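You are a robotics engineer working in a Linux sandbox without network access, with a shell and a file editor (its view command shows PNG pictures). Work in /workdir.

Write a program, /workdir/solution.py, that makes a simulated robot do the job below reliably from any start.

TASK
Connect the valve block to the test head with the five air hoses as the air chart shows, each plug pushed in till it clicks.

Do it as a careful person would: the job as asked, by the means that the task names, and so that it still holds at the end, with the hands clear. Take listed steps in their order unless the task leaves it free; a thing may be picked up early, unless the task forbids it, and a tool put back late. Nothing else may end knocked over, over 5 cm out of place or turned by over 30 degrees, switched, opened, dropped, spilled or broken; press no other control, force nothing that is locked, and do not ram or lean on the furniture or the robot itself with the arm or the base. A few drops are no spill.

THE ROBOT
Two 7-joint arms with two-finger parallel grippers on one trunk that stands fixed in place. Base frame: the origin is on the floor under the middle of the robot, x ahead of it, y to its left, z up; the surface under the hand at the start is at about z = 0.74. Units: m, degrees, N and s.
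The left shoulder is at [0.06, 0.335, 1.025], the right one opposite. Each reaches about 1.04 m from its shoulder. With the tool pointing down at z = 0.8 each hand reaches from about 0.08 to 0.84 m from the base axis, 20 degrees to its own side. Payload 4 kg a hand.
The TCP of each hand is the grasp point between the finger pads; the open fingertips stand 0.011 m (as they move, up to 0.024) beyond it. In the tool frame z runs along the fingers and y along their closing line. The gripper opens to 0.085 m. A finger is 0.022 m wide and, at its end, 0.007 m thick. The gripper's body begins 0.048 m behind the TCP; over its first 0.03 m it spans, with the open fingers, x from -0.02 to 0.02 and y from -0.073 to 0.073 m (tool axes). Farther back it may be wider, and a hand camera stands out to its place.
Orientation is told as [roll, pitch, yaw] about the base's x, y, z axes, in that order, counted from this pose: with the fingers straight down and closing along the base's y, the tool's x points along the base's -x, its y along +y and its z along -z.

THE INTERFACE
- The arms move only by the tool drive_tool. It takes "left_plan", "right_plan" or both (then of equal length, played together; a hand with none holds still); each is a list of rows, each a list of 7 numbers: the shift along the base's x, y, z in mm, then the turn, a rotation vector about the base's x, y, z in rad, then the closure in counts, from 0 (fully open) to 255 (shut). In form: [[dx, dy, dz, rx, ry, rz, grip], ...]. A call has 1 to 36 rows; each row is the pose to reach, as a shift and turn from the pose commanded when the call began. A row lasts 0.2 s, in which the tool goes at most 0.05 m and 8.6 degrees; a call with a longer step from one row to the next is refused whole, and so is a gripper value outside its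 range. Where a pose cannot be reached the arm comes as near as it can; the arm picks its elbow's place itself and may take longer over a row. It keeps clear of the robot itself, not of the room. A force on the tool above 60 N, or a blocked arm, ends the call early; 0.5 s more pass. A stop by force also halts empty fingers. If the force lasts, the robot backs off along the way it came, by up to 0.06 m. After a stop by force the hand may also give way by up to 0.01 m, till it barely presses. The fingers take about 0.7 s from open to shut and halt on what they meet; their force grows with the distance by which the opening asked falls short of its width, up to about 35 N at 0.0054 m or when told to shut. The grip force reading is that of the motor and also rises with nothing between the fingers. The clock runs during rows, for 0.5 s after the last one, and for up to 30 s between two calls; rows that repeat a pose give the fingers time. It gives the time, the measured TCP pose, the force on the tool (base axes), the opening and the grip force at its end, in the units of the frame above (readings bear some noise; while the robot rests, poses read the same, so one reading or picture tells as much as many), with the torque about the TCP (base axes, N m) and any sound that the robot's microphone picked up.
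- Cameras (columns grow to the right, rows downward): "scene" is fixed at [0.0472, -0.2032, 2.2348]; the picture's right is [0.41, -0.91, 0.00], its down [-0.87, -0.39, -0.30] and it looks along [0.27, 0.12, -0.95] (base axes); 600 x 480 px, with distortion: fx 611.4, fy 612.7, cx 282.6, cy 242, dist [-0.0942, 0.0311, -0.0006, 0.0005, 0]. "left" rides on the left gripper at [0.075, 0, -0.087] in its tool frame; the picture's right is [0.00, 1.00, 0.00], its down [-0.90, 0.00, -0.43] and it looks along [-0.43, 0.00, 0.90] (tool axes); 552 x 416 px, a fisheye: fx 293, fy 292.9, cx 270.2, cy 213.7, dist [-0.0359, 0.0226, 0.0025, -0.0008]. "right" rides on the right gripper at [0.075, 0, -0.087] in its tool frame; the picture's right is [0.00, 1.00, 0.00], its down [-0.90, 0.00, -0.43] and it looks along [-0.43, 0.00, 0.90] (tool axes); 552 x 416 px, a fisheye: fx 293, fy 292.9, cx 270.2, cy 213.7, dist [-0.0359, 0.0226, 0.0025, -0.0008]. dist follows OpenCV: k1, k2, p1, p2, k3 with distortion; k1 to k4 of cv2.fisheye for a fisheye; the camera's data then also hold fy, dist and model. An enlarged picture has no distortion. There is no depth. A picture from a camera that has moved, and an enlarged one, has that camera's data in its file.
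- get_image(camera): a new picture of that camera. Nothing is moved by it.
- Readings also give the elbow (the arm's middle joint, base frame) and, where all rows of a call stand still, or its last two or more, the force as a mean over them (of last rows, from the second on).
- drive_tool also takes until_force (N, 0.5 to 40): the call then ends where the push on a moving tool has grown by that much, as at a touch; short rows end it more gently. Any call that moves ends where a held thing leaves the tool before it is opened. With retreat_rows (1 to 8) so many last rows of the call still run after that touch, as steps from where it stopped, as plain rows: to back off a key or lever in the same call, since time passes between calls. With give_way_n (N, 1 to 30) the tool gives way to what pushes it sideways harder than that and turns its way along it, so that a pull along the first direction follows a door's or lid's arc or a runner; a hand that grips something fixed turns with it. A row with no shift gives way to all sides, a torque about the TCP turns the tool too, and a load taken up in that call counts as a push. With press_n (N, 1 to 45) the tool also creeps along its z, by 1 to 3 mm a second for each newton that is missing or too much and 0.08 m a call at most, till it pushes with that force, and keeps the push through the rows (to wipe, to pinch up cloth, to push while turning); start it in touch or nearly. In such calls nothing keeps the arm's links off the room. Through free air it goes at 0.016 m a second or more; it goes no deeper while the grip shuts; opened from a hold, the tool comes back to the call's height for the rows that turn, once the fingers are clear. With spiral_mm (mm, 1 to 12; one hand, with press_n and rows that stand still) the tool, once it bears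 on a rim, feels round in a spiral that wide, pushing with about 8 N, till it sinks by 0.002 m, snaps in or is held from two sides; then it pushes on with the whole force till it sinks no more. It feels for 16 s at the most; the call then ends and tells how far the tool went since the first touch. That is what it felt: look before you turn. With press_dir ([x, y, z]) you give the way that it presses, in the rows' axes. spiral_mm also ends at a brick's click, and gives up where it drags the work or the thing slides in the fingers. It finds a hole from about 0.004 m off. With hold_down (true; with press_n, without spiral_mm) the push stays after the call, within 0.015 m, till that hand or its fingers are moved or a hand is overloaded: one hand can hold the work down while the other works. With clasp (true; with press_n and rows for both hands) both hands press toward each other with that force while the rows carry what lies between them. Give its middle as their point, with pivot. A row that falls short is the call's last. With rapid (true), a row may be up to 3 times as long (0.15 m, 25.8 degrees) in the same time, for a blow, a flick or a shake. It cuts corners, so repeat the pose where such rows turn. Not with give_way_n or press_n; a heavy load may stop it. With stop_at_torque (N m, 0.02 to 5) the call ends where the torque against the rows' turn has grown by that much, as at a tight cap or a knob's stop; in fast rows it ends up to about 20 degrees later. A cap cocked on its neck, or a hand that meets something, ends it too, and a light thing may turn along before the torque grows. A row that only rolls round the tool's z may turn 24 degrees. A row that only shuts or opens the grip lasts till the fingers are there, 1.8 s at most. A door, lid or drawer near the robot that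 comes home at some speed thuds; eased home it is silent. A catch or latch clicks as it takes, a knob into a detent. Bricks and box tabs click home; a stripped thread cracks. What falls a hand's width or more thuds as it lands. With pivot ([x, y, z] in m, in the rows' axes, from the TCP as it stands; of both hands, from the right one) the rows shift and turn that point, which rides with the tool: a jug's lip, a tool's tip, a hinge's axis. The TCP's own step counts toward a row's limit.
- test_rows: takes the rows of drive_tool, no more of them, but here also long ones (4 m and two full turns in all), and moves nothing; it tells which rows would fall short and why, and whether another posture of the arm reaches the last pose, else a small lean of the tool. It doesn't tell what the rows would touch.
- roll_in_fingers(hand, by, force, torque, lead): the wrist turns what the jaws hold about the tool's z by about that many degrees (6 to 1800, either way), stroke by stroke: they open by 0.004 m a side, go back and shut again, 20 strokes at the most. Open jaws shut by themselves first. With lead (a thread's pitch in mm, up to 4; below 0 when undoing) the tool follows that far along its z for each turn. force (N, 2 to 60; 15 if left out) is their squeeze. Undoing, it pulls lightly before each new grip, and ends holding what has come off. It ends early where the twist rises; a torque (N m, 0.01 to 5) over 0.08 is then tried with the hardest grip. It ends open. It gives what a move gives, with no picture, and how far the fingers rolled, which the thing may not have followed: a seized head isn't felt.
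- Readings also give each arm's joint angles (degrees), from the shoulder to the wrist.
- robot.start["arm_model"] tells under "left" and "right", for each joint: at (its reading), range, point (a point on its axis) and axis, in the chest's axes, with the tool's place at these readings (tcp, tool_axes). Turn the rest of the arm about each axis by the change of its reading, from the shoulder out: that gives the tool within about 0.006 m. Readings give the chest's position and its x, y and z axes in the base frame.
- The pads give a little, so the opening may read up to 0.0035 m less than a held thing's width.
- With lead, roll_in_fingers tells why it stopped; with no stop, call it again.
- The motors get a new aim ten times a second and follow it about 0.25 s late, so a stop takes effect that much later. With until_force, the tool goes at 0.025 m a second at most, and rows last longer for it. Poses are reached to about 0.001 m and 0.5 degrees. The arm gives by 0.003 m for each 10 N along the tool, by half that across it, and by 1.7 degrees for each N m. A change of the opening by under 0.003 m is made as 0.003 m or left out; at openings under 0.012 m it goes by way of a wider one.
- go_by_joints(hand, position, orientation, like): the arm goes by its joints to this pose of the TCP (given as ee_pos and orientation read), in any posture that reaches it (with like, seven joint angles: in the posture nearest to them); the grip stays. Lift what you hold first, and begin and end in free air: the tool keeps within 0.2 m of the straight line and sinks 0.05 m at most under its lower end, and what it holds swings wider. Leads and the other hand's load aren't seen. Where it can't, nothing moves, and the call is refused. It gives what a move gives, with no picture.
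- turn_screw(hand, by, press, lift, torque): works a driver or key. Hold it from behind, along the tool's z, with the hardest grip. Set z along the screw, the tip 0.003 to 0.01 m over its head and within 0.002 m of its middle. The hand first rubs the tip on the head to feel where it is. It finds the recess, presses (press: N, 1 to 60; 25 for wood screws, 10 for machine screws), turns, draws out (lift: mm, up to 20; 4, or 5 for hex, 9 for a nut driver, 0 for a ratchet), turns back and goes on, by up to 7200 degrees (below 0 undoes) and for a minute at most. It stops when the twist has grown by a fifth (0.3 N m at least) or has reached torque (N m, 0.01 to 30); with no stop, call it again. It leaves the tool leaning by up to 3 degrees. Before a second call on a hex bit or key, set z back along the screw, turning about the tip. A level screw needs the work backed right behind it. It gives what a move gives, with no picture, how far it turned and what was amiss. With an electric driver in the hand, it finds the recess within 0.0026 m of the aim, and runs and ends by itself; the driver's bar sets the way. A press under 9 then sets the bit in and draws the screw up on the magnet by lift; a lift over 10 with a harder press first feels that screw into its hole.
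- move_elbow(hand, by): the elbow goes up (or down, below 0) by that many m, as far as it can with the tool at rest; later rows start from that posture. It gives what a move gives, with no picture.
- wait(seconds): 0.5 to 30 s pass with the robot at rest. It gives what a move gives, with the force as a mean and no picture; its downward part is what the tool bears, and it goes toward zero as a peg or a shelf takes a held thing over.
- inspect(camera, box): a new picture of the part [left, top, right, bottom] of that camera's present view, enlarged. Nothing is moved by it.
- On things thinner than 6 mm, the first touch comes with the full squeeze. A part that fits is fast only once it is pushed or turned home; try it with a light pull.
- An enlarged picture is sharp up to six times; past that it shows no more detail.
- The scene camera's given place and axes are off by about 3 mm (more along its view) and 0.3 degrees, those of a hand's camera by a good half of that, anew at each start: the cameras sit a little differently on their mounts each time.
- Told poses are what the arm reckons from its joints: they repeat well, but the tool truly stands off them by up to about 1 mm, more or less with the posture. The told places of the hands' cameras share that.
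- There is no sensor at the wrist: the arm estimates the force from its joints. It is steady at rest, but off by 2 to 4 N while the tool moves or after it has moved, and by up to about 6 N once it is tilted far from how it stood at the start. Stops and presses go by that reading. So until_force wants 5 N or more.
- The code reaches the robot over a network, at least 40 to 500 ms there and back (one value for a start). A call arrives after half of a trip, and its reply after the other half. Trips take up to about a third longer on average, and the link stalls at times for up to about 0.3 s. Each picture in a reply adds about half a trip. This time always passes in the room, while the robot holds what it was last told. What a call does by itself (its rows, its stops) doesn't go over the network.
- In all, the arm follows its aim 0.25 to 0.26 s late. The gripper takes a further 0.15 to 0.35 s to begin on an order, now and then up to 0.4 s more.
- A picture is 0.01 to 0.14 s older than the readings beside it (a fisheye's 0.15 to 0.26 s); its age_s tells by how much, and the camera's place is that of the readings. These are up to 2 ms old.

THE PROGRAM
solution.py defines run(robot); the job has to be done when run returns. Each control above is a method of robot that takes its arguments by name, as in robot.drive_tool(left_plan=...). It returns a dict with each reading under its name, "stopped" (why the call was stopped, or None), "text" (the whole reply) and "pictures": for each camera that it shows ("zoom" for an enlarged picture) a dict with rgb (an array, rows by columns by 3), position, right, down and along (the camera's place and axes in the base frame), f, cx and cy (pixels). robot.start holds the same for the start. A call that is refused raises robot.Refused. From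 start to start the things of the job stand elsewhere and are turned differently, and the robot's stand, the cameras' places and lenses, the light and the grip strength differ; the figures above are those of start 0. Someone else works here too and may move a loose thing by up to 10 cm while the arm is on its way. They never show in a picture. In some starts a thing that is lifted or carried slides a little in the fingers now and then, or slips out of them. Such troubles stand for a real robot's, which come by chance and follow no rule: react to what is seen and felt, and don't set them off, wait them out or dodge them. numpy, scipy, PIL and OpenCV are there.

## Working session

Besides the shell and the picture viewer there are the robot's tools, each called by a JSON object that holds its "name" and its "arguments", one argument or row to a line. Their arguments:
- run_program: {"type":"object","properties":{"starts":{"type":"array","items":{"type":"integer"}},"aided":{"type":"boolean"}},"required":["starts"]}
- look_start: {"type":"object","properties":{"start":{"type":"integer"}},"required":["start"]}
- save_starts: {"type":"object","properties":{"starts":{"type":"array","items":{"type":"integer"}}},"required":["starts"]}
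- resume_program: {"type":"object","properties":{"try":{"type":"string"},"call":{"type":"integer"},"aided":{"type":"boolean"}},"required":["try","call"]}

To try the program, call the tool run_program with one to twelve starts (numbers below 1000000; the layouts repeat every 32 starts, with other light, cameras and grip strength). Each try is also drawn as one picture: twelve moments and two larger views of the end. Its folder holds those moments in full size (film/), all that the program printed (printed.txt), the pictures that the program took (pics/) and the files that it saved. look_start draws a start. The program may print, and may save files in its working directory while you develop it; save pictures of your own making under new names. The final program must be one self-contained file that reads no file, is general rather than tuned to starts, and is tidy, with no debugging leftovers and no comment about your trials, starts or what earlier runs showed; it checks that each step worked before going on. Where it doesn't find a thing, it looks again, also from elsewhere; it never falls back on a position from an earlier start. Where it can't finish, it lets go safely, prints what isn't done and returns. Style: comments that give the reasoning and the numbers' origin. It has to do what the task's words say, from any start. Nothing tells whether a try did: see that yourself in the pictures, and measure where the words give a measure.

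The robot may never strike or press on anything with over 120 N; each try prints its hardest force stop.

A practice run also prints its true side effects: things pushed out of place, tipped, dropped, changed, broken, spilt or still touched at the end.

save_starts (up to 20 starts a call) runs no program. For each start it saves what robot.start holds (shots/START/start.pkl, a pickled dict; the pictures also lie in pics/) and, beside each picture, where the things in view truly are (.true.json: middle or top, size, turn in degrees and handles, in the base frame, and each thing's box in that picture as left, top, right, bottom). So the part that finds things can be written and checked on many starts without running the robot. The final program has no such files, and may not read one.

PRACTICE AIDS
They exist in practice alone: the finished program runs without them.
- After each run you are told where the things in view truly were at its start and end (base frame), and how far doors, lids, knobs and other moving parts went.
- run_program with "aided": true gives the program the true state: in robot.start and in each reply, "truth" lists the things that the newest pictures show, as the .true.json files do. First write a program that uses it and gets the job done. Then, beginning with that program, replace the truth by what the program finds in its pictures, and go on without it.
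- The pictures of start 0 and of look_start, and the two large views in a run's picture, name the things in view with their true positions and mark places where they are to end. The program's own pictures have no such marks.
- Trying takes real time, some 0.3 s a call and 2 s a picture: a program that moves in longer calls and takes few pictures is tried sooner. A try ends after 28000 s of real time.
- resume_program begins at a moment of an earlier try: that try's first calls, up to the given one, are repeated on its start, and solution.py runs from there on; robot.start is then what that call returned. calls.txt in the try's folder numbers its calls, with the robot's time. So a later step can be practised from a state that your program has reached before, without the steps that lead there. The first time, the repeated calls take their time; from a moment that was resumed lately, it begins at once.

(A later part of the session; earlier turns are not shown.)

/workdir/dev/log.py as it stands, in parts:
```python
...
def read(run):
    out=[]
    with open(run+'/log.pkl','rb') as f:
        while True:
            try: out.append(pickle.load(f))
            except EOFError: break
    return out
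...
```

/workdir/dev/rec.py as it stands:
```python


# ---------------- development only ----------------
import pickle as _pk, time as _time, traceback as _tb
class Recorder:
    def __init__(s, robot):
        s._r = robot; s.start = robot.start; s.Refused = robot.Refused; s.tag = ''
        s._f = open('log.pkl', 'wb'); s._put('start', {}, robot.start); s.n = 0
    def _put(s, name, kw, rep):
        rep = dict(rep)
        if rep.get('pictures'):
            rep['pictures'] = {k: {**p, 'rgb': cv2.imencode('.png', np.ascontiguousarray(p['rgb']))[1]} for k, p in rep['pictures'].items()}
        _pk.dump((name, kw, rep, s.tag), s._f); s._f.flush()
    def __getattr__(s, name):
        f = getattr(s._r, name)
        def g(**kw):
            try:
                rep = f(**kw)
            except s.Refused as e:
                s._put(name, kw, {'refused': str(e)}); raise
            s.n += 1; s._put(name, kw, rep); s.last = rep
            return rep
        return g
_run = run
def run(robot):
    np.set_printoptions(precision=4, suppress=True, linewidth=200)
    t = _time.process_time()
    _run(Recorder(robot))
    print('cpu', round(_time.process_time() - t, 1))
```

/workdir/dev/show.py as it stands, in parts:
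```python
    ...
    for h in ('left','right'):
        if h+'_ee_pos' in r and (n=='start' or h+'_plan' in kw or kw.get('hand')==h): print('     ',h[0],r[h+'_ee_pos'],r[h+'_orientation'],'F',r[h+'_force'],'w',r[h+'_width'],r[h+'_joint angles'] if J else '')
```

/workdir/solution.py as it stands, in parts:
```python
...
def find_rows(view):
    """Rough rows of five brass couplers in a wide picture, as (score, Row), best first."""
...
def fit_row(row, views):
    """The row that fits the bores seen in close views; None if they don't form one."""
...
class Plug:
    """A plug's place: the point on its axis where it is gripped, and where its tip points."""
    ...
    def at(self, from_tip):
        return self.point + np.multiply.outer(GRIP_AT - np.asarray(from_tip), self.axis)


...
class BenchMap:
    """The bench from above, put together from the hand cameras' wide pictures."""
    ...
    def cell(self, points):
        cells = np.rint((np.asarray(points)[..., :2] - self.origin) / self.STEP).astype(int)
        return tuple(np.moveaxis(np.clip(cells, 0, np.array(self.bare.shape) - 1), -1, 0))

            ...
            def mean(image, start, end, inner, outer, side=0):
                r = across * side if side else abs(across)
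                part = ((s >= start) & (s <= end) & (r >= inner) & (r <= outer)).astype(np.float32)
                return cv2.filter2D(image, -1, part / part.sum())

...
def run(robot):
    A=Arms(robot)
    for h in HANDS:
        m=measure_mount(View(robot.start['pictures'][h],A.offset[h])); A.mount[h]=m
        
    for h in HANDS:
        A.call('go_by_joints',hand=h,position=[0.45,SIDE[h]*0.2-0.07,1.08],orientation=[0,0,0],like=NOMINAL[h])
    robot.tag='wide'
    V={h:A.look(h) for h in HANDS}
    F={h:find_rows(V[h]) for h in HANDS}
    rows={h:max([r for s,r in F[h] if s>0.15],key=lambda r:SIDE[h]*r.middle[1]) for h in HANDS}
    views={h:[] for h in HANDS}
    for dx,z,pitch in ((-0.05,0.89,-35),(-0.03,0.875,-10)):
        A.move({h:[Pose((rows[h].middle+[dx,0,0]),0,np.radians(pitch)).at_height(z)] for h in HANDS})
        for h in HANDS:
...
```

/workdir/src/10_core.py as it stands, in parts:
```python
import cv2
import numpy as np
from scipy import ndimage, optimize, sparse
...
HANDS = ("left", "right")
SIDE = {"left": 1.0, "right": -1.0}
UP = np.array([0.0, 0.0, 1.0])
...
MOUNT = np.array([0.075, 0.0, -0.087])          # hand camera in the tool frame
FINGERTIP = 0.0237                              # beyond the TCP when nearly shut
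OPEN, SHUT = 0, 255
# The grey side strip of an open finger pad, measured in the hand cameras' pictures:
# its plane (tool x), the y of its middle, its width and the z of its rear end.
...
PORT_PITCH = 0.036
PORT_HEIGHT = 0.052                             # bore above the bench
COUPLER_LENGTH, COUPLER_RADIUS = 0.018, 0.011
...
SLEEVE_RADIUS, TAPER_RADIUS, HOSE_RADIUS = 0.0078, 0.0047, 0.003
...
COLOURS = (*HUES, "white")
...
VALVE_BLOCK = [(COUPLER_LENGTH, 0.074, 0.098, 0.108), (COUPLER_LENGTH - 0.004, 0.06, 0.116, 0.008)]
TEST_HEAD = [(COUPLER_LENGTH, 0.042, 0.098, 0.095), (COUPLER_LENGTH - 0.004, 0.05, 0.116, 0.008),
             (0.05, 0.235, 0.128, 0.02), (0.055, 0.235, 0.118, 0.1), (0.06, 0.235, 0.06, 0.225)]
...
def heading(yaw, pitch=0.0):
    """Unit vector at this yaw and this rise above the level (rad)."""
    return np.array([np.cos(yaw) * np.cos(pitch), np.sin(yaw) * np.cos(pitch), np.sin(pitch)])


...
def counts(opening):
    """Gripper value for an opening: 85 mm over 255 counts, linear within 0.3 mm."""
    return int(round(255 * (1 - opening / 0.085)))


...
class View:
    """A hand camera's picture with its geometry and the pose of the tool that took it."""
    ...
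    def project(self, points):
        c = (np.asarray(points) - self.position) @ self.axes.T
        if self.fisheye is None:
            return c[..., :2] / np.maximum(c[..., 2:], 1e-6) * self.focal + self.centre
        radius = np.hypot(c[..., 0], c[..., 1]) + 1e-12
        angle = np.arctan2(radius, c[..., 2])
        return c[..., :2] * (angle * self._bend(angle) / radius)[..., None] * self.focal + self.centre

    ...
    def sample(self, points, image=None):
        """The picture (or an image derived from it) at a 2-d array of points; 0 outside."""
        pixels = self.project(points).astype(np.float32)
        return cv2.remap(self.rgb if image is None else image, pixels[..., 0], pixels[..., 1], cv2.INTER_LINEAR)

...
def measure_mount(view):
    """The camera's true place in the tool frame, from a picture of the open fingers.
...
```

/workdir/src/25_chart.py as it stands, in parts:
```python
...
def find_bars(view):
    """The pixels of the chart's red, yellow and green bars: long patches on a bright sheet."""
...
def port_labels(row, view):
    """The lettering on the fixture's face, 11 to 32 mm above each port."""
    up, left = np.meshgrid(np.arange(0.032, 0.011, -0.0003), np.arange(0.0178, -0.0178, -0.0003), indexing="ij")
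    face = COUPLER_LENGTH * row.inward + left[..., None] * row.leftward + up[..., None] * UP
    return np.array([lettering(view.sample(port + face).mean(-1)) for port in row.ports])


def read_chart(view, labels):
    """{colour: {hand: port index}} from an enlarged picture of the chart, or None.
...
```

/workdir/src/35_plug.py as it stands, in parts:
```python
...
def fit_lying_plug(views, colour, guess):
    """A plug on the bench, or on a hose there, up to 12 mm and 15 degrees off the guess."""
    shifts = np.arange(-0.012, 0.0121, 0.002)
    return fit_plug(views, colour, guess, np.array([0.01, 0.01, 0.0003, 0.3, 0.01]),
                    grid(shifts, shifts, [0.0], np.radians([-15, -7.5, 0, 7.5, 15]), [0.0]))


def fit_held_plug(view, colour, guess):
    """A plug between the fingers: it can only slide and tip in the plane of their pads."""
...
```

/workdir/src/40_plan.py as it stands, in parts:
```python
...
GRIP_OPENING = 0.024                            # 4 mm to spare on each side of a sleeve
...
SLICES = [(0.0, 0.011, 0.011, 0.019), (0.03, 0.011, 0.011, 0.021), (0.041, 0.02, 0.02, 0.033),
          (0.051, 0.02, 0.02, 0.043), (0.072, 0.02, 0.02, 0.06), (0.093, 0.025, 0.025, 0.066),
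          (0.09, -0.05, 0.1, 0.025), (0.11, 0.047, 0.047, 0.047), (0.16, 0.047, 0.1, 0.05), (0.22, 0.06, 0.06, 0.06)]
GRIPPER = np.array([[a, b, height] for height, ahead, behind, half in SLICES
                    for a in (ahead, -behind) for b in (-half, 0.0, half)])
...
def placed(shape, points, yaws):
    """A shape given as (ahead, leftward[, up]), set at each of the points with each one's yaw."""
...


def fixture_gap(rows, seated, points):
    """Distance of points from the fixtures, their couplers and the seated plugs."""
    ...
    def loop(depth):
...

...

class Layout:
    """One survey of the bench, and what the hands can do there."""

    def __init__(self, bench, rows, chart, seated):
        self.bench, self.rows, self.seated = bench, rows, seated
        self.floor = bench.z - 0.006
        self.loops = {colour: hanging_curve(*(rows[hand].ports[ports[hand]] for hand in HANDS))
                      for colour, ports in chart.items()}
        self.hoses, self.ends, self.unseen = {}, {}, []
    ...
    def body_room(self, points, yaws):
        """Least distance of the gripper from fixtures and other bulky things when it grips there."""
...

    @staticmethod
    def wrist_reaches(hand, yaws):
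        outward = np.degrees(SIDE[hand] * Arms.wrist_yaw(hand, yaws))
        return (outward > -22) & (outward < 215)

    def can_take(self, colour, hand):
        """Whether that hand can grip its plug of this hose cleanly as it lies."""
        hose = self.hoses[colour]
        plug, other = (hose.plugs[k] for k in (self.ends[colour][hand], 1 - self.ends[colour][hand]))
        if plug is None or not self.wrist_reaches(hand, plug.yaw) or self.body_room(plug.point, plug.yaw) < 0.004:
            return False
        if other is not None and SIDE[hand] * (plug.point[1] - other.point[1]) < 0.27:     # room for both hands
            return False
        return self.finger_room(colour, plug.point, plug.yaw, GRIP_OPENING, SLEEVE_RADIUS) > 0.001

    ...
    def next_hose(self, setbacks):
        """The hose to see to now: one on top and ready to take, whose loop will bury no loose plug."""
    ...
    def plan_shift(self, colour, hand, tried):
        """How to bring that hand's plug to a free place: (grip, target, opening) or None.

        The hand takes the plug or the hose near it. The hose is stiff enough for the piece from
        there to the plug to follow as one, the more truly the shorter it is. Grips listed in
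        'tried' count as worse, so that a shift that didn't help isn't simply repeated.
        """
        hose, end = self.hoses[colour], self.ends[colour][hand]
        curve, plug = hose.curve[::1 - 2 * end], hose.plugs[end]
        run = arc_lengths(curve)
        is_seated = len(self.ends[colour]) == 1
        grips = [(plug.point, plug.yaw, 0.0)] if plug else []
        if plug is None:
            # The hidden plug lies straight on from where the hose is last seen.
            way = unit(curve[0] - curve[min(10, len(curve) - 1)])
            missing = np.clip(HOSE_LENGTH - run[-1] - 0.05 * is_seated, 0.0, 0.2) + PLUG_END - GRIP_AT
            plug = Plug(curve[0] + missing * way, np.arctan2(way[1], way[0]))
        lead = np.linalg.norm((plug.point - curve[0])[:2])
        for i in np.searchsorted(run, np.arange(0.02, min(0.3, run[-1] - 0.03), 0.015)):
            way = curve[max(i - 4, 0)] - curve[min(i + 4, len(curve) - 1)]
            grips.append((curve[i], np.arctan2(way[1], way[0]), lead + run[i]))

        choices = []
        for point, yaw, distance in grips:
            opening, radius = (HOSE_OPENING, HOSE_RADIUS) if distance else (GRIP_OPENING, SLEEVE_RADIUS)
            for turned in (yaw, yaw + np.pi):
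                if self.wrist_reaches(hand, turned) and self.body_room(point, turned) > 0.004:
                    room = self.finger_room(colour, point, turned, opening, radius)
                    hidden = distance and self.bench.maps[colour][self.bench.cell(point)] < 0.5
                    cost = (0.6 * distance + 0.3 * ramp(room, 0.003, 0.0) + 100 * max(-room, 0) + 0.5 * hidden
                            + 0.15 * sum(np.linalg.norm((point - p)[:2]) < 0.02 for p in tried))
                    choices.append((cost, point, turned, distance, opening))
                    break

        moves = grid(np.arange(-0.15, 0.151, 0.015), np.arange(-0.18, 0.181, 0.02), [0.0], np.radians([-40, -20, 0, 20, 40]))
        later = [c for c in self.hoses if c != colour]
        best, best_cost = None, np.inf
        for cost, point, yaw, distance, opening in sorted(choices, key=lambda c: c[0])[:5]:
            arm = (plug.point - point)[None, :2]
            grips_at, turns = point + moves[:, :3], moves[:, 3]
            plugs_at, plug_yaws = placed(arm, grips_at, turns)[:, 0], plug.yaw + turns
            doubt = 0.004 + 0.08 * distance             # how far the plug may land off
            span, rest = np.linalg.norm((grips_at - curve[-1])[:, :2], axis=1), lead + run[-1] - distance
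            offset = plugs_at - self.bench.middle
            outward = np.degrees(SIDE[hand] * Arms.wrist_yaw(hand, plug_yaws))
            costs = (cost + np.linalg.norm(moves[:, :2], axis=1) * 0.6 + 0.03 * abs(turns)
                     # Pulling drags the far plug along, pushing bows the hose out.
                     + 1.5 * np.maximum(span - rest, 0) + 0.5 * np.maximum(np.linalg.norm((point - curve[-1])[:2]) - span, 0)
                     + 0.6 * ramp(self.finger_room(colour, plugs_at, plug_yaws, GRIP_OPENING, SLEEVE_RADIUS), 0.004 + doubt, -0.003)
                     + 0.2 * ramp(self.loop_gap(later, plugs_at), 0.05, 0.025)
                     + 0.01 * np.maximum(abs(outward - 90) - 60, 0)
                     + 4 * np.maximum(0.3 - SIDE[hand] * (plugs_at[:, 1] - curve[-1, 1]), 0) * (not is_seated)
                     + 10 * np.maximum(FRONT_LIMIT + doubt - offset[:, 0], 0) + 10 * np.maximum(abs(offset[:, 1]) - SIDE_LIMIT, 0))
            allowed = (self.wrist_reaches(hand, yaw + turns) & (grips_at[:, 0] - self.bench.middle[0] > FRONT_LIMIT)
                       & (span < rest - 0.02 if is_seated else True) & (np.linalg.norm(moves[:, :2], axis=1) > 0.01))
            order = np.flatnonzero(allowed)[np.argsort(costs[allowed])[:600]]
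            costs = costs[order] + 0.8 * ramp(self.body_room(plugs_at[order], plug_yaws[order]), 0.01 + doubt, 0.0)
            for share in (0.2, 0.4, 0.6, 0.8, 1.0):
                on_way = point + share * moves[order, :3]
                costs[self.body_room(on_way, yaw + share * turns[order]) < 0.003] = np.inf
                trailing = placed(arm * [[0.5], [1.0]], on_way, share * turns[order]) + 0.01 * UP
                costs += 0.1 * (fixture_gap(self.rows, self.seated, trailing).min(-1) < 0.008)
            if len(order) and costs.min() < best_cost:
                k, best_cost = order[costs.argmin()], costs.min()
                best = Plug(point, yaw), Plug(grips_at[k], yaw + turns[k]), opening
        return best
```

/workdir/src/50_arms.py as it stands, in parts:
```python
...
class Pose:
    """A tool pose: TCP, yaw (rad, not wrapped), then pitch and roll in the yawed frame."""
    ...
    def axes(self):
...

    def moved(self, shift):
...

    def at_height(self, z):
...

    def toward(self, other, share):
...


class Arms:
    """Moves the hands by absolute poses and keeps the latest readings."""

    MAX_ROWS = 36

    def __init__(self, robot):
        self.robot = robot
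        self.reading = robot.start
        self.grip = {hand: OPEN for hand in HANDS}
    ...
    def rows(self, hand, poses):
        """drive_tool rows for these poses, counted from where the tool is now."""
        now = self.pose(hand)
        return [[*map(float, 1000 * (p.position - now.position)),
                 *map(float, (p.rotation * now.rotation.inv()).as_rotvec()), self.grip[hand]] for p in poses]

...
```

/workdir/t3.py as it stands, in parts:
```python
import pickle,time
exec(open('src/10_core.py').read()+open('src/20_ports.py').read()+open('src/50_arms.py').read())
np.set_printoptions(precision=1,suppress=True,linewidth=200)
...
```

View /workdir/view/a.png

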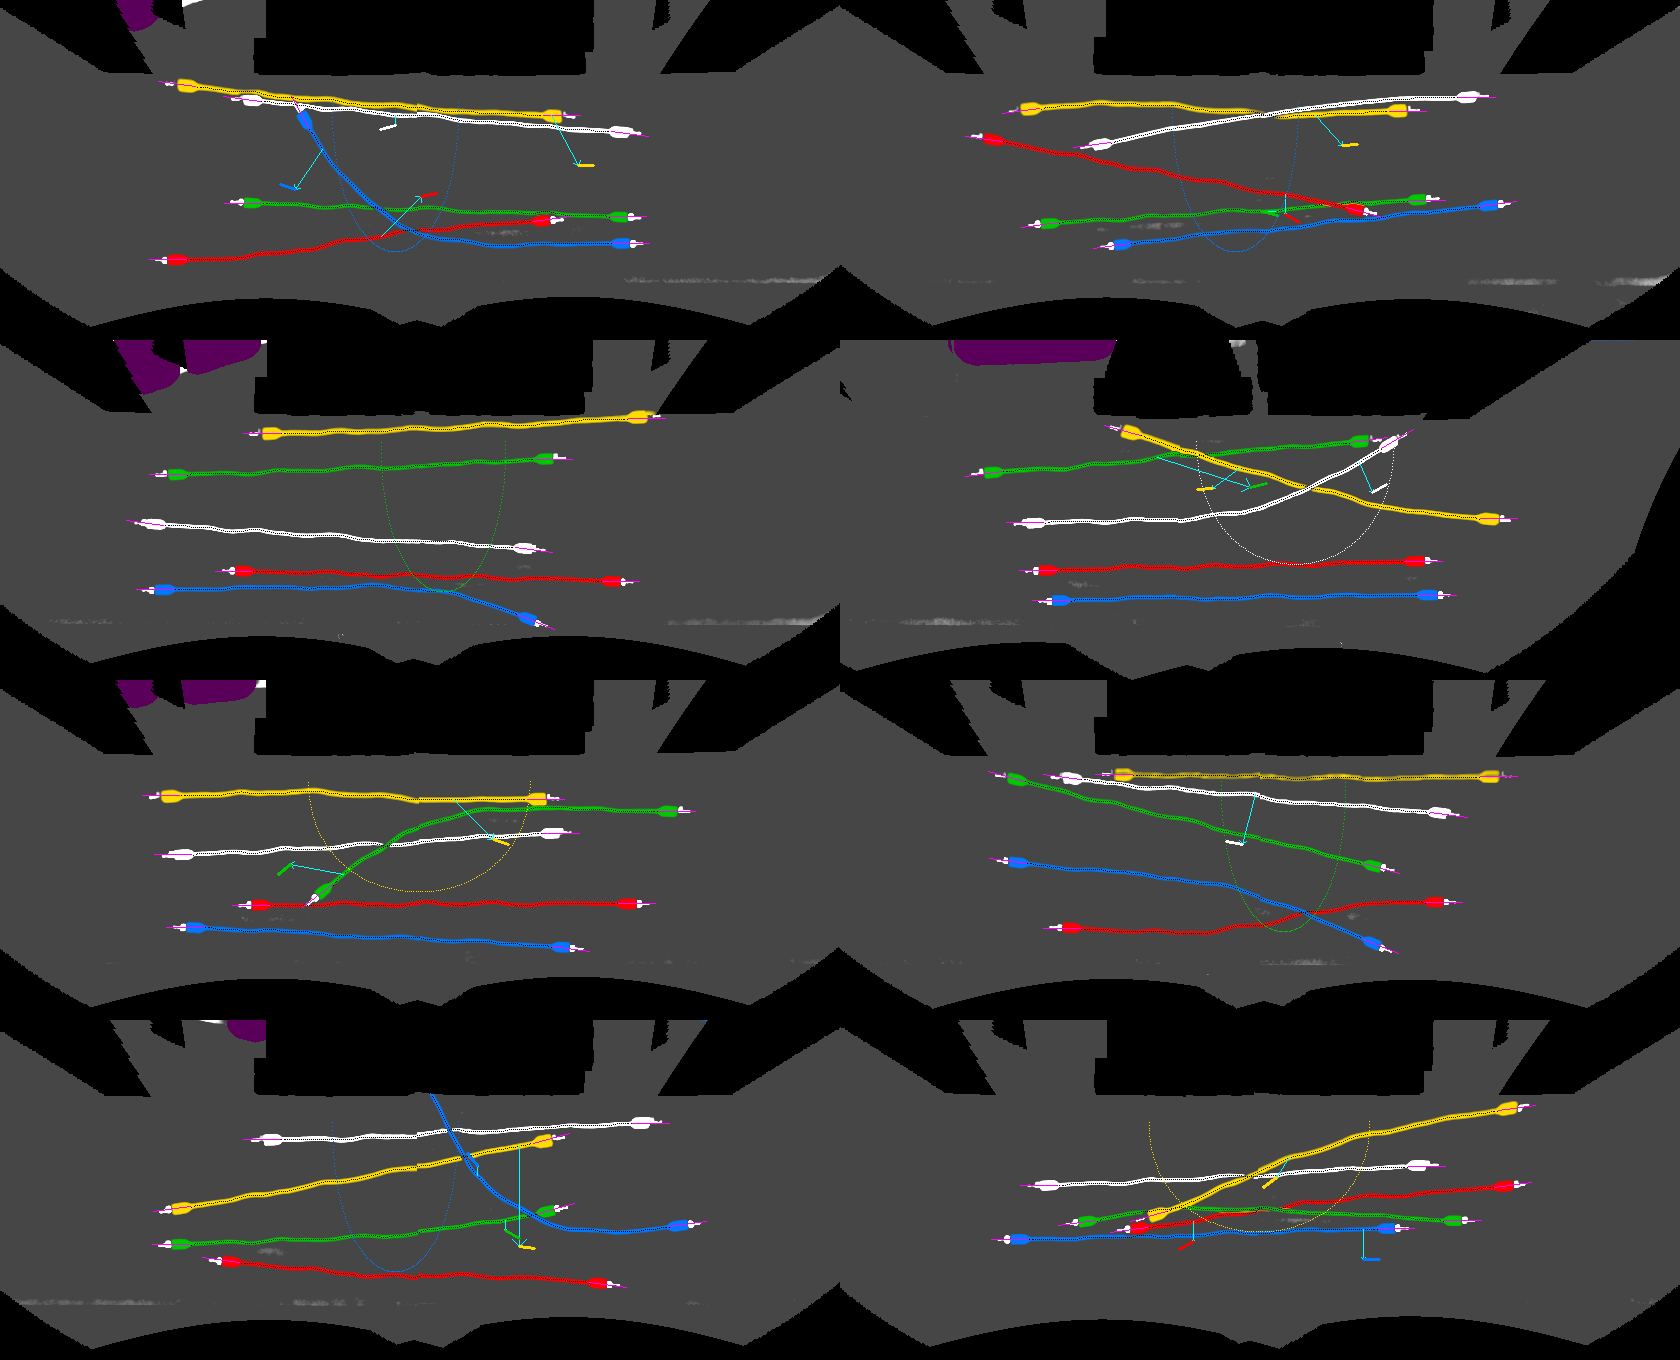

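```bash
cd /workdir; python3 - <<'EOF'
s=open('src/40_plan.py').read()
s=s.replace("""(0.072, 0.02, 0.02, 0.06), (0.093, 0.025, 0.025, 0.066),
          (0.09, -0.05, 0.1, 0.025), (0.11, 0.047, 0.047, 0.047), (0.16, 0.047, 0.1, 0.05), (0.22, 0.06, 0.06, 0.06)]""",
"""(0.072, 0.02, 0.02, 0.06), (0.093, 0.02, 0.02, 0.066),
          (0.099, -0.055, 0.098, 0.023), (0.112, 0.038, 0.038, 0.04), (0.16, 0.047, 0.1, 0.05), (0.22, 0.05, 0.05, 0.05)]""")
s=s.replace("""    def wrist_reaches(hand, yaws):
        outward = np.degrees(SIDE[hand] * Arms.wrist_yaw(hand, yaws))
        return (outward > -22) & (outward < 215)
""","""    def outward(hand, yaws):
        \"\"\"Degrees by which that wrist must turn outward to get to these yaws.\"\"\"
        return np.degrees(SIDE[hand] * Arms.wrist_yaw(hand, yaws))
""")
s=s.replace("if plug is None or not self.wrist_reaches(hand, plug.yaw) or self.body_room(plug.point, plug.yaw) < 0.004:","if plug is None or not -20 < self.outward(hand, plug.yaw) < 200 or self.body_room(plug.point, plug.yaw) < 0.004:")
s=s.replace("if self.wrist_reaches(hand, turned) and self.body_room","if -20 < self.outward(hand, turned) < 285 and self.body_room")
s=s.replace("+ 0.15 * sum(np","+ 0.05 * (turned != yaw) + 0.15 * sum(np")
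s=s.replace("            outward = np.degrees(SIDE[hand] * Arms.wrist_yaw(hand, plug_yaws))\n","            wrist = self.outward(hand, yaw) + SIDE[hand] * np.degrees(turns)\n")
s=s.replace("0.01 * np.maximum(abs(outward - 90) - 60, 0)","0.01 * np.maximum(abs(self.outward(hand, plug_yaws) - 90) - 60, 0)\n                     + wedged * np.maximum(offset[:, 0] + 0.16, 0)")
s=s.replace("allowed = (self.wrist_reaches(hand, yaw + turns) &","allowed = ((wrist > -20) & (wrist < 285) &")
s=s.replace("        best, best_cost = None, np.inf\n        for cost, point","""        # If the far end is close to the fixtures too, swinging this end well out lets it be gripped later.
        wedged = 2.0 * (curve[-1, 0] > self.bench.middle[0] - 0.05 and not is_seated)
        best, best_cost = None, np.inf
        for cost, point""")
s=s.replace("min(0.3, run[-1] - 0.03), 0.015)","min(0.3, run[-1] - 0.03), 0.01)")
s=s.replace("""        for cost, point, yaw, distance, opening in sorted(choices, key=lambda c: c[0])[:5]:""","""        for cost, point, yaw, distance, opening in sorted(choices, key=lambda c: c[0])[:8]:""")
s=s.replace("best = Plug(point, yaw), Plug(grips_at[k], yaw + turns[k]), opening","best = Shift(best_cost, hand, point, yaw, moves[k, :3], turns[k], opening)")
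s=s.replace('''"""How to bring that hand's plug to a free place: (grip, target, opening) or None.''','''"""The best Shift that brings that hand's plug to a free place, or None.''')
s=s.replace("class Layout:","Shift = namedtuple(\"Shift\", \"cost hand point yaw move turn opening\")\n\n\nclass Layout:")
open('src/40_plan.py','w').write(s)
s=open('src/10_core.py').read()
s=s.replace("import cv2\n","from collections import Counter, defaultdict, namedtuple\n\nimport cv2\n")
open('src/10_core.py','w').write(s)

s=open('src/50_arms.py').read()
old=s[s.index("class Arms:"):]
new='''class Setback(Exception):
    """A step didn't work out; the hands are freed and the bench is surveyed anew."""


class Arms:
    """Moves the hands by absolute poses and keeps the latest readings."""

    MAX_ROWS = 36

    def __init__(self, robot):
        self.robot = robot
        self.reading = robot.start
        self.grip = {hand: OPEN for hand in HANDS}
        self.sounds = []
        self.offset, self.mount, self.balance = {}, {}, {}
        for hand in HANDS:
            picture = robot.start["pictures"][hand]
            # Camera places and TCP readings differ by a small fixed shift; work in the TCP's frame.
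            self.offset[hand] = View(picture).tcp - self.pose(hand).position
            self.mount[hand], self.balance[hand] = MOUNT, np.ones(3)

    def pose(self, hand):
        rotation = Rotation.from_euler("xyz", self.reading[hand + "_orientation"], degrees=True)
        yaw, pitch, roll = rotation.as_euler("ZYX")
        return Pose(self.reading[hand + "_ee_pos"], self.wrist_yaw(hand, yaw), pitch, roll)

    @staticmethod
    def wrist_yaw(hand, yaw):
        """The yaw as this wrist gets there: it turns 300 degrees outward, but only 30 inward."""
        return SIDE[hand] * ((SIDE[hand] * yaw + np.pi / 4) % (2 * np.pi) - np.pi / 4)

    def width(self, hand):
        return self.reading[hand + "_width"]

    def call(self, control, **arguments):
        self.reading = getattr(self.robot, control)(**arguments)
        if self.reading.get("heard"):
            self.sounds.append(str(self.reading["heard"]))
        return self.reading

    def rows(self, hand, poses):
        """drive_tool rows for these poses, counted from where the tool is now."""
        now = self.pose(hand)
        return [[*map(float, 1000 * (p.position - now.position)),
                 *map(float, (p.rotation * now.rotation.inv()).as_rotvec()), self.grip[hand]] for p in poses]

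    def move(self, paths, step=0.04, **options):
        """Takes each hand through its waypoints (as many for each); raises if it doesn't get there."""
        tracks = {hand: [self.pose(hand)] for hand in paths}
        for leg in zip(*paths.values()):
            starts = [tracks[hand][-1] for hand in paths]
            count = 1 + int(max(max(np.linalg.norm(b.position - a.position) / step,
                                    np.linalg.norm(b.angles - a.angles) / np.radians(7.5))
                                for a, b in zip(starts, leg)))
            for hand, a, b in zip(paths, starts, leg):
                tracks[hand] += [a.toward(b, k / count) for k in range(1, count + 1)]
        # The last pose is repeated so that readings and pictures show the arm at rest.
        tracks = {hand: track[1:] + track[-1:] for hand, track in tracks.items()}
        total = len(next(iter(tracks.values())))
        self.keep_apart([tracks.get(hand, [self.pose(hand)] * total) for hand in HANDS])
        # A row's turn is a rotation vector, so a call must stay well under half a turn.
        first = 0
        while first < total:
            last = first + 1
            while last < min(total, first + self.MAX_ROWS) and all(
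                    abs(track[last].angles[0] - track[first].angles[0]) < 2.5 for track in tracks.values()):
                last += 1
            plans = {hand + "_plan": self.rows(hand, track[first:last]) for hand, track in tracks.items()}
            if self.call("drive_tool", **plans, **options)["stopped"]:
                raise Setback(self.reading["stopped"])
            first = last
        for hand, track in tracks.items():
            now, goal = self.pose(hand), track[-1]
            if (np.linalg.norm(now.position - goal.position) > 0.008
                    or (now.rotation * goal.rotation.inv()).magnitude() > np.radians(4)):
                raise Setback(f"the {hand} hand fell short of {goal.position.round(3)}")

    def keep_apart(self, tracks):
        """The robot doesn't keep its two grippers off each other, so refuse what brings them together."""
        def gap(poses):
            left, right = (p.position + p.rotation.apply(GRIPPER - FINGERTIP * UP) for p in poses)
            return np.linalg.norm(left[:, None] - right, axis=-1).min()

        allowed = min(0.04, gap([self.pose(hand) for hand in HANDS]) - 0.002)
        if any(gap(poses) < allowed for poses in zip(*tracks)):
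            raise Setback("the hands would meet")

    def set_grip(self, values):
        self.grip.update(values)
        self.call("drive_tool", **{hand + "_plan": [[0, 0, 0, 0, 0, 0, value]] * 2 for hand, value in values.items()})

    def view(self, hand, picture):
        return View(picture, self.offset[hand], self.mount[hand], self.balance[hand])

    def look(self, hand):
        return self.view(hand, self.robot.get_image(camera=hand)["pictures"][hand])

    def enlarge(self, hand, middle, half):
        """An enlarged picture round that pixel, 'half' pixels to each side if the frame allows."""
        height, width = self.robot.start["pictures"][hand]["rgb"].shape[:2]
        half = np.minimum(half, [width / 2, height / 2])
        middle = np.clip(middle, half, [width, height] - half)
        box = [int(v) for v in (*(middle - half), *(middle + half))]
        return self.view(hand, self.robot.inspect(camera=hand, box=box)["pictures"]["zoom"])

    def look_at(self, hand, point, half):
        pose = self.pose(hand)
        right, down, along = View.IN_TOOL @ pose.axes.T
        expected = dict(self.robot.start["pictures"][hand], right=right, down=down, along=along,
                        position=pose.position + pose.axes @ MOUNT + self.offset[hand])
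        return self.enlarge(hand, self.view(hand, expected).project(point), half)
'''
s=s.replace(old,new)
open('src/50_arms.py','w').write(s)
EOF
cat > src/60_job.py <<'EOF'


# ======================================================================== the job

class Job:
    # A posture from which each wrist has its full outward turn, with the elbows up and out.
    POSTURE = {"left": [5, 20, -32, 80, 10, 82, 143], "right": [-35, 26, -68, 85, 24, 85, 147]}
    TRAVEL = 0.15               # TCP above the bench: the fingertips clear the valves by 18 mm
    CARRY = 0.125
    PUSH = 25                   # N; a plug latches at about 20 and slides in the fingers at about 30
    MAX_ROUNDS = 60

    def __init__(self, robot):
        self.arms = Arms(robot)
        self.rows, self.chart = None, None
        self.seated = set()                             # (hand, port) of the plugs that have clicked
        self.carried = {}                               # hand: the poses it went through with a plug
        self.setbacks, self.tried = Counter(), defaultdict(list)

    # ---- finding the fixtures and reading the chart ----

    def get_ready(self):
        """Brings the arms into a known posture and calibrates their cameras."""
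        arms = self.arms
        homes = {hand: Pose([0.42, SIDE[hand] * 0.24 - 0.06, 1.14]) for hand in HANDS}
        arms.move({hand: [homes[hand]] for hand in HANDS})
        for hand in HANDS:
            if np.abs(np.subtract(arms.reading[hand + "_joint angles"], self.POSTURE[hand])).max() > 45:
                arms.call("go_by_joints", hand=hand, position=homes[hand].position.tolist(),
                          orientation=[0, 0, 0], like=self.POSTURE[hand])
            view = arms.view(hand, arms.robot.start["pictures"][hand])
            mount = measure_mount(view)
            if mount is None:
                mount = measure_mount(arms.look(hand))
            arms.mount[hand] = MOUNT if mount is None else mount
            tint = np.median(view.rgb[60:200, 150:400], (0, 1))     # mostly bench, above the fingers
            arms.balance[hand] = tint / tint.mean()

    def find_fixtures(self):
        """Rough places of the two rows of ports; each hand serves the one on its side."""
        found = []
        for x, spread, pitch in ((0.44, 0.17, -15), (0.5, 0.25, -20), (0.36, 0.12, -25), (0.56, 0.33, -10)):
            self.arms.move({hand: [Pose([x, SIDE[hand] * spread - 0.06, 1.1], 0, np.radians(pitch))] for hand in HANDS})
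            found += [f for hand in HANDS for f in find_rows(self.arms.look(hand)) if f[0] > 0.15]
            rows = [row for _, row in sorted(found, key=lambda f: -f[0])]
            others = [row for row in rows if abs(row.middle[1] - rows[0].middle[1]) > 5 * PORT_PITCH]
            if others:
                return dict(zip(HANDS, sorted([rows[0], others[0]], key=lambda row: -row.middle[1])))
        raise Setback("the valve block and the test head were not both found")

    def measure_ports(self, rough):
        """Each hand measures its row from close by, so that its arm's own errors cancel.

        Returns the lettering at the ports. The tool leans back to keep the fingers out of the way.
        """
        arms = self.arms
        views, rows = {hand: [] for hand in HANDS}, {}
        for back, aside, up, pitch in ((0.05, 0, 0.098, -35), (0.03, 0, 0.083, -10), (0.07, 0.02, 0.09, -30),
                                       (0.04, -0.02, 0.1, -20)):
            arms.move({hand: [Pose(row.middle - back * row.inward + aside * row.leftward + up * UP, row.yaw,
                                   np.radians(pitch))] for hand, row in rough.items()})
            for hand, row in rough.items():
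                if rows.get(hand) is None:
                    views[hand].append(arms.look_at(hand, row.middle + 0.009 * row.inward + 0.012 * UP, (140, 60)))
                    rows[hand] = fit_row(row, views[hand])
            if None not in rows.values():
                break
        else:
            raise Setback("the ports could not be measured")
        for hand, row in rows.items():
            face = views[hand][0].sample((row.ports[:4] + row.ports[1:])[None] / 2 + COUPLER_LENGTH * row.inward)
            row.boxes = TEST_HEAD if np.median(face[..., 2] / face[..., 0]) > 1.35 else VALVE_BLOCK    # the head is blue
        self.rows = rows
        self.middle = np.mean([row.middle for row in rows.values()], 0)
        self.floor = {hand: row.middle[2] - PORT_HEIGHT for hand, row in rows.items()}
        return {hand: port_labels(rows[hand], views[hand][0]) for hand in HANDS}

    def find_chart(self, labels):
        """Looks for the chart behind the fixtures, from several places if need be."""
        arms = self.arms
        self.go_to_survey()
        for hand, aside, up in (("left", 0.26, 0.36), ("left", 0.16, 0.42), ("left", 0.38, 0.36),
                                ("right", -0.2, 0.38), ("left", 0.26, 0.46), ("right", -0.36, 0.38)):
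            place = [self.middle[0] - 0.07, self.middle[1] + aside, self.floor[hand] + up]
            arms.move({hand: [Pose(place, 0, np.radians(-40))]})
            bars = find_bars(arms.look(hand))
            if bars is not None:
                low, high = np.vstack(bars).min(0), np.vstack(bars).max(0)
                # The labels stand out by half a bar's length on each side.
                self.chart = read_chart(arms.enlarge(hand, (low + high) / 2, 1.1 * (high - low).max()), labels)
                if self.chart:
                    return
        raise Setback("the air chart could not be read")

    # ---- surveying ----

    def height(self, hand, above):
        return self.floor[hand] + above

    def rise(self, hands=HANDS):
        """Takes these hands straight up to where they can travel."""
        poses = {hand: self.arms.pose(hand) for hand in hands}
        low = {hand: [pose.at_height(self.height(hand, self.TRAVEL))] for hand, pose in poses.items()
               if pose.position[2] < self.height(hand, self.TRAVEL - 0.005)}
        if low:
            self.arms.move(low)

    def go_to_survey(self, shift=(0.0, 0.0)):
        """From here the two cameras see the bench from its front edge to the ports."""
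        self.rise()
        self.arms.grip = {hand: OPEN for hand in HANDS}
        self.arms.move({hand: [Pose([self.middle[0] - 0.15 + shift[0], self.middle[1] + SIDE[hand] * (0.23 + shift[1]),
                                     self.height(hand, 0.3)])] for hand in HANDS})

    def survey(self):
        """The present Layout; where a plug doesn't show, more pictures are taken from elsewhere."""
        views = []
        for shift in ((0.0, 0.0), (0.07, -0.12), (-0.05, 0.14)):
            self.go_to_survey(shift)
            views += [self.arms.look(hand) for hand in HANDS]
            bench = BenchMap(views, self.rows, self.middle[2] - PORT_HEIGHT, self.seated)
            layout = Layout(bench, self.rows, self.chart, self.seated)
            if not layout.unseen and all(hose.plugs[end] for colour, hose in layout.hoses.items()
                                         for end in layout.ends[colour].values()):
                break
        return layout

    # ---- gripping ----

    def over(self, hand, point, yaw, above):
        return Pose(point, self.arms.wrist_yaw(hand, yaw)).at_height(self.height(hand, above))

    def approach(self, poses):
        """Takes the working hands to these poses from above, and an idle one out of their way."""
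        paths = {}
        for hand in HANDS:
            idle = Pose([self.middle[0] - 0.17, self.middle[1] + SIDE[hand] * 0.45, self.height(hand, 0.3)])
            goal = poses.get(hand, idle)
            paths[hand] = [goal.at_height(max(goal.position[2], self.height(hand, self.TRAVEL + 0.05))), goal]
        self.arms.move(paths)

    def look_at_plugs(self, colour, plugs):
        """Measures each plug from straight above, where its height doesn't matter."""
        poses = {}
        for hand, plug in plugs.items():
            pose = self.over(hand, plug.point + MOUNT[0] * plug.axis, plug.yaw, self.TRAVEL)
            while fixture_gap(self.rows, self.seated, placed(GRIPPER, pose.position - FINGERTIP * UP, plug.yaw)).min() < 0.012:
                pose = pose.moved(0.02 * UP)
            poses[hand] = pose
        self.approach(poses)
        found = {}
        for hand, plug in plugs.items():
            guess = Plug([*plug.point[:2], self.height(hand, SLEEVE_RADIUS)], plug.yaw)
            found[hand] = fit_lying_plug([self.arms.look_at(hand, guess.at(0.027), 60)], colour, guess)
            if found[hand].score < 0.6:
                raise Setback(f"the {colour} plug no longer lies where it was seen")
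        return found

    def take(self, grips, opening):
        """Lowers the hands onto these (point, yaw) and shuts them. Returns the poses they grip in."""
        arms = self.arms
        # A hose is so thin that the fingertips must all but touch the bench.
        on_plug = opening == GRIP_OPENING
        depth = FINGERTIP + (0.0015 if on_plug else 0.0002)
        poses = {hand: self.over(hand, point, yaw, depth) for hand, (point, yaw) in grips.items()}
        arms.grip.update({hand: counts(opening) for hand in grips})
        arms.move({hand: [pose.at_height(max(arms.pose(hand).position[2], self.height(hand, self.TRAVEL))),
                          pose.at_height(self.height(hand, self.TRAVEL)), pose.moved(0.02 * UP)]
                   for hand, pose in poses.items()}, step=0.025)
        for hand, pose in poses.items():
            try:
                arms.move({hand: [pose]}, step=0.005, until_force=10)
            except Setback:
                # A finger that stands on a neighbouring hose still reaches below a plug's middle.
                if arms.pose(hand).position[2] - pose.position[2] > (0.0045 if on_plug else 0.002):
                    raise
        arms.set_grip({hand: SHUT for hand in grips})
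        low, high = (0.0135, 0.0172) if on_plug else (0.0015, 0.008)
        for hand in grips:
            if not low < arms.width(hand) < high:
                raise Setback(f"the {hand} fingers shut on {1000 * arms.width(hand):.1f} mm")
        return {hand: arms.pose(hand) for hand in grips}

    def let_go(self, hands):
        """Opens just enough to clear a sleeve and not the neighbours, and rises."""
        self.arms.set_grip({hand: counts(GRIP_OPENING) for hand in hands})
        for hand in hands:
            self.carried.pop(hand, None)
        self.rise(hands)

    def free_hands(self):
        """After a setback: lays down what is held, back along the way it came, and rises."""
        held = {hand: path[::-1] for hand, path in self.carried.items() if self.arms.width(hand) > 0.0015}
        self.let_go([hand for hand in HANDS if hand not in held] or HANDS[:0]) if len(held) < 2 else None
        if held:
            legs = min(len(path) for path in held.values())
            try:
                self.arms.move({hand: path[-legs:] for hand, path in held.items()}, step=0.025)
            finally:
                self.let_go(list(held))

    # ---- the two things a round can do ----

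    def shift(self, colour, plan):
        """Moves a plug that can't be gripped cleanly to a free place."""
        hand = plan.hand
        self.tried[colour].append(plan.point)
        self.approach({hand: self.over(hand, plan.point, plan.yaw, self.TRAVEL)})
        start = self.take({hand: (plan.point, plan.yaw)}, plan.opening)[hand]
        goal = Pose(start.position + plan.move, *(start.angles + [plan.turn, 0, 0]))
        # It is laid down from a hose's thickness up, in case another one lies there.
        self.carried[hand] = [start.moved(0.004 * UP)]
        self.arms.move({hand: [start.moved(0.02 * UP), goal.moved(0.02 * UP), goal.moved(0.005 * UP)]}, step=0.02)
        self.let_go([hand])

    def connect(self, colour, plugs):
        """Picks up the hose's loose plugs, one in each hand, and plugs them in."""
        arms = self.arms
        plugs = self.look_at_plugs(colour, plugs)
        starts = self.take({hand: (plug.point, plug.yaw) for hand, plug in plugs.items()}, GRIP_OPENING)
        paths, holds = {}, {}
        for hand, start in starts.items():
            row = self.rows[hand]
            port = row.ports[self.chart[colour][hand]]
            holds[hand] = Plug([0, 0, self.height(hand, SLEEVE_RADIUS) - start.position[2]], 0.0)
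            ready = Pose(port - 0.075 * row.inward, row.yaw).at_height(self.height(hand, self.CARRY))
            # Lift with slack, clear of the fixtures; then turn the plug ahead of bringing it in,
            # so that the hose bows out toward the robot in one clean loop.
            lifted = start.moved(0.05 * UP - 0.015 * heading(start.angles[0]))
            bent = Pose(lifted.toward(ready, 0.25).position, *lifted.toward(ready, 0.5).angles)
            bent = bent.at_height(ready.position[2])
            bent.position[0] = min(bent.position[0], ready.position[0] - 0.02)
            self.carried[hand] = [start.moved(0.004 * UP), lifted, bent, ready]
            paths[hand] = [lifted, bent, ready]
        try:
            arms.move(paths, step=0.025)
        except Setback:
            for hand, path in self.carried.items():
                now = arms.pose(hand).position
                del path[max(2, 1 + int(np.argmin([np.linalg.norm(p.position - now) for p in path]))):]
            raise
        for hand in starts:
            self.insert(colour, hand, holds[hand])
        self.let_go(list(starts))

    def insert(self, colour, hand, hold):
        """Pushes the held plug home. 'hold' is its place from the TCP with the tool upright at yaw 0."""
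        arms, row, number = self.arms, self.rows[hand], self.chart[colour][hand]
        port = row.ports[number]

        def aimed(gap):
            pose = Pose(port - gap * row.inward, row.yaw, hold.pitch)
            return pose.moved(-pose.rotation.apply(hold.at(0.0)))

        for attempt in range(3):
            # The plug may have slid in the fingers: look at it just in front of the port.
            stand_off = aimed(0.02)
            arms.move({hand: [stand_off.at_height(max(arms.pose(hand).position[2], stand_off.position[2])), stand_off]},
                      step=0.025)
            hold = self.measure_hold(colour, hand, hold)
            arms.move({hand: [aimed(0.01), aimed(0.003)]}, step=0.01)
            heard = len(arms.sounds)
            pivot = arms.pose(hand).rotation.apply(hold.at(0.0))
            arms.call("drive_tool", **{hand + "_plan": [[0, 0, 0, 0, 0, 0, SHUT]] * 3}, press_n=self.PUSH,
                      press_dir=row.inward.tolist(), spiral_mm=5 + attempt, pivot=pivot.tolist())
            pose = arms.pose(hand)
            depth = (pose.position + pose.rotation.apply(hold.at(0.0)) - port) @ row.inward
            note("insert", colour, hand, depth, arms.sounds[heard:], arms.reading["stopped"])
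            if any("snap" in sound for sound in arms.sounds[heard:]):
                self.seated.add((hand, number))
                del self.carried[hand]
                return
            if arms.width(hand) < 0.012:
                break
            arms.move({hand: [pose.moved(-0.02 * row.inward)]}, step=0.01)
        raise Setback(f"the {colour} plug didn't click in")

    def measure_hold(self, colour, hand, hold):
        pose = self.arms.pose(hand)
        if self.arms.width(hand) < 0.012:
            raise Setback(f"the {colour} plug slipped out of the {hand} hand")
        guess = Plug(pose.position + pose.rotation.apply(hold.point), pose.angles[0], hold.pitch - pose.angles[1])
        seen = fit_held_plug(self.arms.look_at(hand, guess.at(0.025), 75), colour, guess)
        new = Plug(pose.rotation.inv().apply(seen.point - pose.position), 0.0, seen.pitch + pose.angles[1])
        note("hold", colour, hand, hold.point * 1000, new.point * 1000, np.degrees(new.pitch), seen.score)
        return hold

    # ---- the whole ----

    def missing(self):
        return [(colour, hand) for colour, ports in self.chart.items() for hand in HANDS
                if (hand, ports[hand]) not in self.seated]

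    def work_round(self):
        layout = self.survey()
        if not layout.hoses:
            raise Setback(f"no {layout.unseen[0]} hose is to be seen")
        colour = layout.next_hose(self.setbacks)
        ends = layout.ends[colour]
        blocked = [hand for hand in ends if not layout.can_take(colour, hand)]
        note("round", colour, "blocked", blocked, layout=layout)
        self.setbacks[colour] += 0.5
        if not blocked:
            self.connect(colour, {hand: layout.hoses[colour].plugs[end] for hand, end in ends.items()})
            return
        # A plug that nothing can get at is drawn out by moving the other end.
        for hands in (blocked, [hand for hand in ends if hand not in blocked]):
            plans = [plan for hand in hands for plan in [layout.plan_shift(colour, hand, self.tried[colour])] if plan]
            if plans:
                note("shift", min(plans, key=lambda plan: plan.cost))
                self.shift(colour, min(plans, key=lambda plan: plan.cost))
                return
        self.setbacks[colour] += 4
        raise Setback(f"the {colour} hose can't be gripped anywhere")

    def do(self):
        self.get_ready()
        self.find_chart(self.measure_ports(self.find_fixtures()))
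        for _ in range(self.MAX_ROUNDS):
            if not self.missing():
                break
            try:
                self.work_round()
            except Setback as trouble:
                print("Trying again:", trouble)
                self.free_hands()
        self.go_to_survey()


def run(robot):
    job = Job(robot)
    job.do()
    print("Not connected:", job.missing())
EOF
cat >> dev/rec.py <<'EOF'
_ROBOT=[None]
_Rec=Recorder
class Recorder(_Rec):
    def __init__(s,robot): _Rec.__init__(s,robot); _ROBOT[0]=s
Job.MAX_ROUNDS=22
def note(*a, layout=None):
    r=_ROBOT[0]
    txt=' '.join(np.array2string(x,precision=1) if isinstance(x,np.ndarray) else '%.4g'%x if isinstance(x,float) else str(x) for x in a)
    with open('notes.txt','a') as f: f.write(f'[{r.n}] {txt}\n')
    if layout is not None:
        M=layout.bench; PAL={'red':(0,0,255),'yellow':(0,220,255),'green':(0,200,0),'blue':(255,120,0),'white':(255,255,255)}
        im=np.zeros(M.seen.shape+(3,),np.float32); im[M.seen]=70; im[M.clutter]=(90,0,90)
        for c in COLOURS: im=im*(1-M.maps[c][...,None])+M.maps[c][...,None]*np.array(PAL[c])
        im=im.astype(np.uint8)
        for h in layout.hoses.values():
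            im[M.cell(h.curve)]=0
            for p in h.plugs:
                if p: u,v=M.cell(p.at(0.046)),M.cell(p.at(-0.01)); cv2.line(im,(int(u[1]),int(u[0])),(int(v[1]),int(v[0])),(255,0,255),1)
        im=im[::-1,::-1].copy(); cv2.putText(im,f'{r.n} {txt}',(5,20),0,0.6,(255,255,0),1); cv2.imwrite('map_%03d.png'%r.n,im)
_print=print
def print(*a):
    if _ROBOT[0] is not None: note('PRINT',*a)
    _print(*a)
EOF
cat > build.sh <<'EOF'
#!/bin/sh
cd /workdir; cat src/*.py dev/rec.py > solution.py; python3 -c "exec(open('solution.py').read())"
EOF
chmod +x build.sh; ./build.sh
```

```text
(no output)
```

{"name": "run_program", "arguments": {
  "starts": [0],
  "aided": true
}}

```text
start 0: the program ran to its end; ended at 422 s after 235 calls; force stops 0; side effects: none; picture: runs/011_start0/film.png
truly, at the start (base frame, m): blue air hose middle [0.312, -0.117, 0.744]; blue hose plug middle [0.282, 0.167, 0.748], turned -174.0 degrees; blue hose plug middle [0.343, -0.4, 0.748], turned 6.0 degrees; red air hose middle [0.388, 0.078, 0.744]; red hose plug middle [0.441, 0.358, 0.748], turned 169.0 degrees; red hose plug middle [0.334, -0.202, 0.749], turned -11.0 degrees; green air hose middle [0.332, -0.01, 0.744]; green hose plug middle [0.313, 0.274, 0.748], turned -176.0 degrees; green hose plug middle [0.351, -0.294, 0.748], turned 4.0 degrees; yellow air hose middle [0.487, 0.019, 0.744]; yellow hose plug middle [0.484, 0.303, 0.748], turned -173.0 degrees; yellow hose plug middle [0.483, -0.265, 0.748], turned 1.0 degrees; white air hose middle [0.479, -0.084, 0.746]; white hose plug middle [0.431, 0.197, 0.749], turned 15.0 degrees; white hose plug middle [0.503, -0.367, 0.749], turned 178.0 degrees; air chart middle [0.78,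 0.261, 0.873], turned -86.0 degrees
truly, at the end (base frame, m): blue air hose middle [0.387, -0.042, 0.766]; blue hose plug middle [0.52, 0.08, 0.792], turned 90.0 degrees; blue hose plug middle [0.52, -0.108, 0.792], turned 90.0 degrees; red air hose middle [0.397, -0.022, 0.769]; red hose plug middle [0.52, 0.152, 0.792], turned 91.0 degrees; red hose plug middle [0.52, -0.144, 0.792], turned 90.0 degrees; green air hose middle [0.379, -0.08, 0.766]; green hose plug middle [0.52, 0.008, 0.792], turned 89.0 degrees; green hose plug middle [0.52, -0.18, 0.792], turned 90.0 degrees; yellow air hose middle [0.397, -0.047, 0.765]; yellow hose plug middle [0.52, 0.116, 0.792], turned 90.0 degrees; yellow hose plug middle [0.52, -0.216, 0.792], turned 90.0 degrees; white air hose middle [0.392, -0.088, 0.767]; white hose plug middle [0.52, 0.044, 0.792], turned -90.0 degrees; white hose plug middle [0.52, -0.252, 0.792], turned -90.0 degrees
Trying again: the blue plug didn't click in
Trying again: the green plug didn't click in
Trying again: stopped in row 10 (right hand): the held thing left the tool; the commanded pose is now the measured one
Not connected: []
cpu 25.9
```

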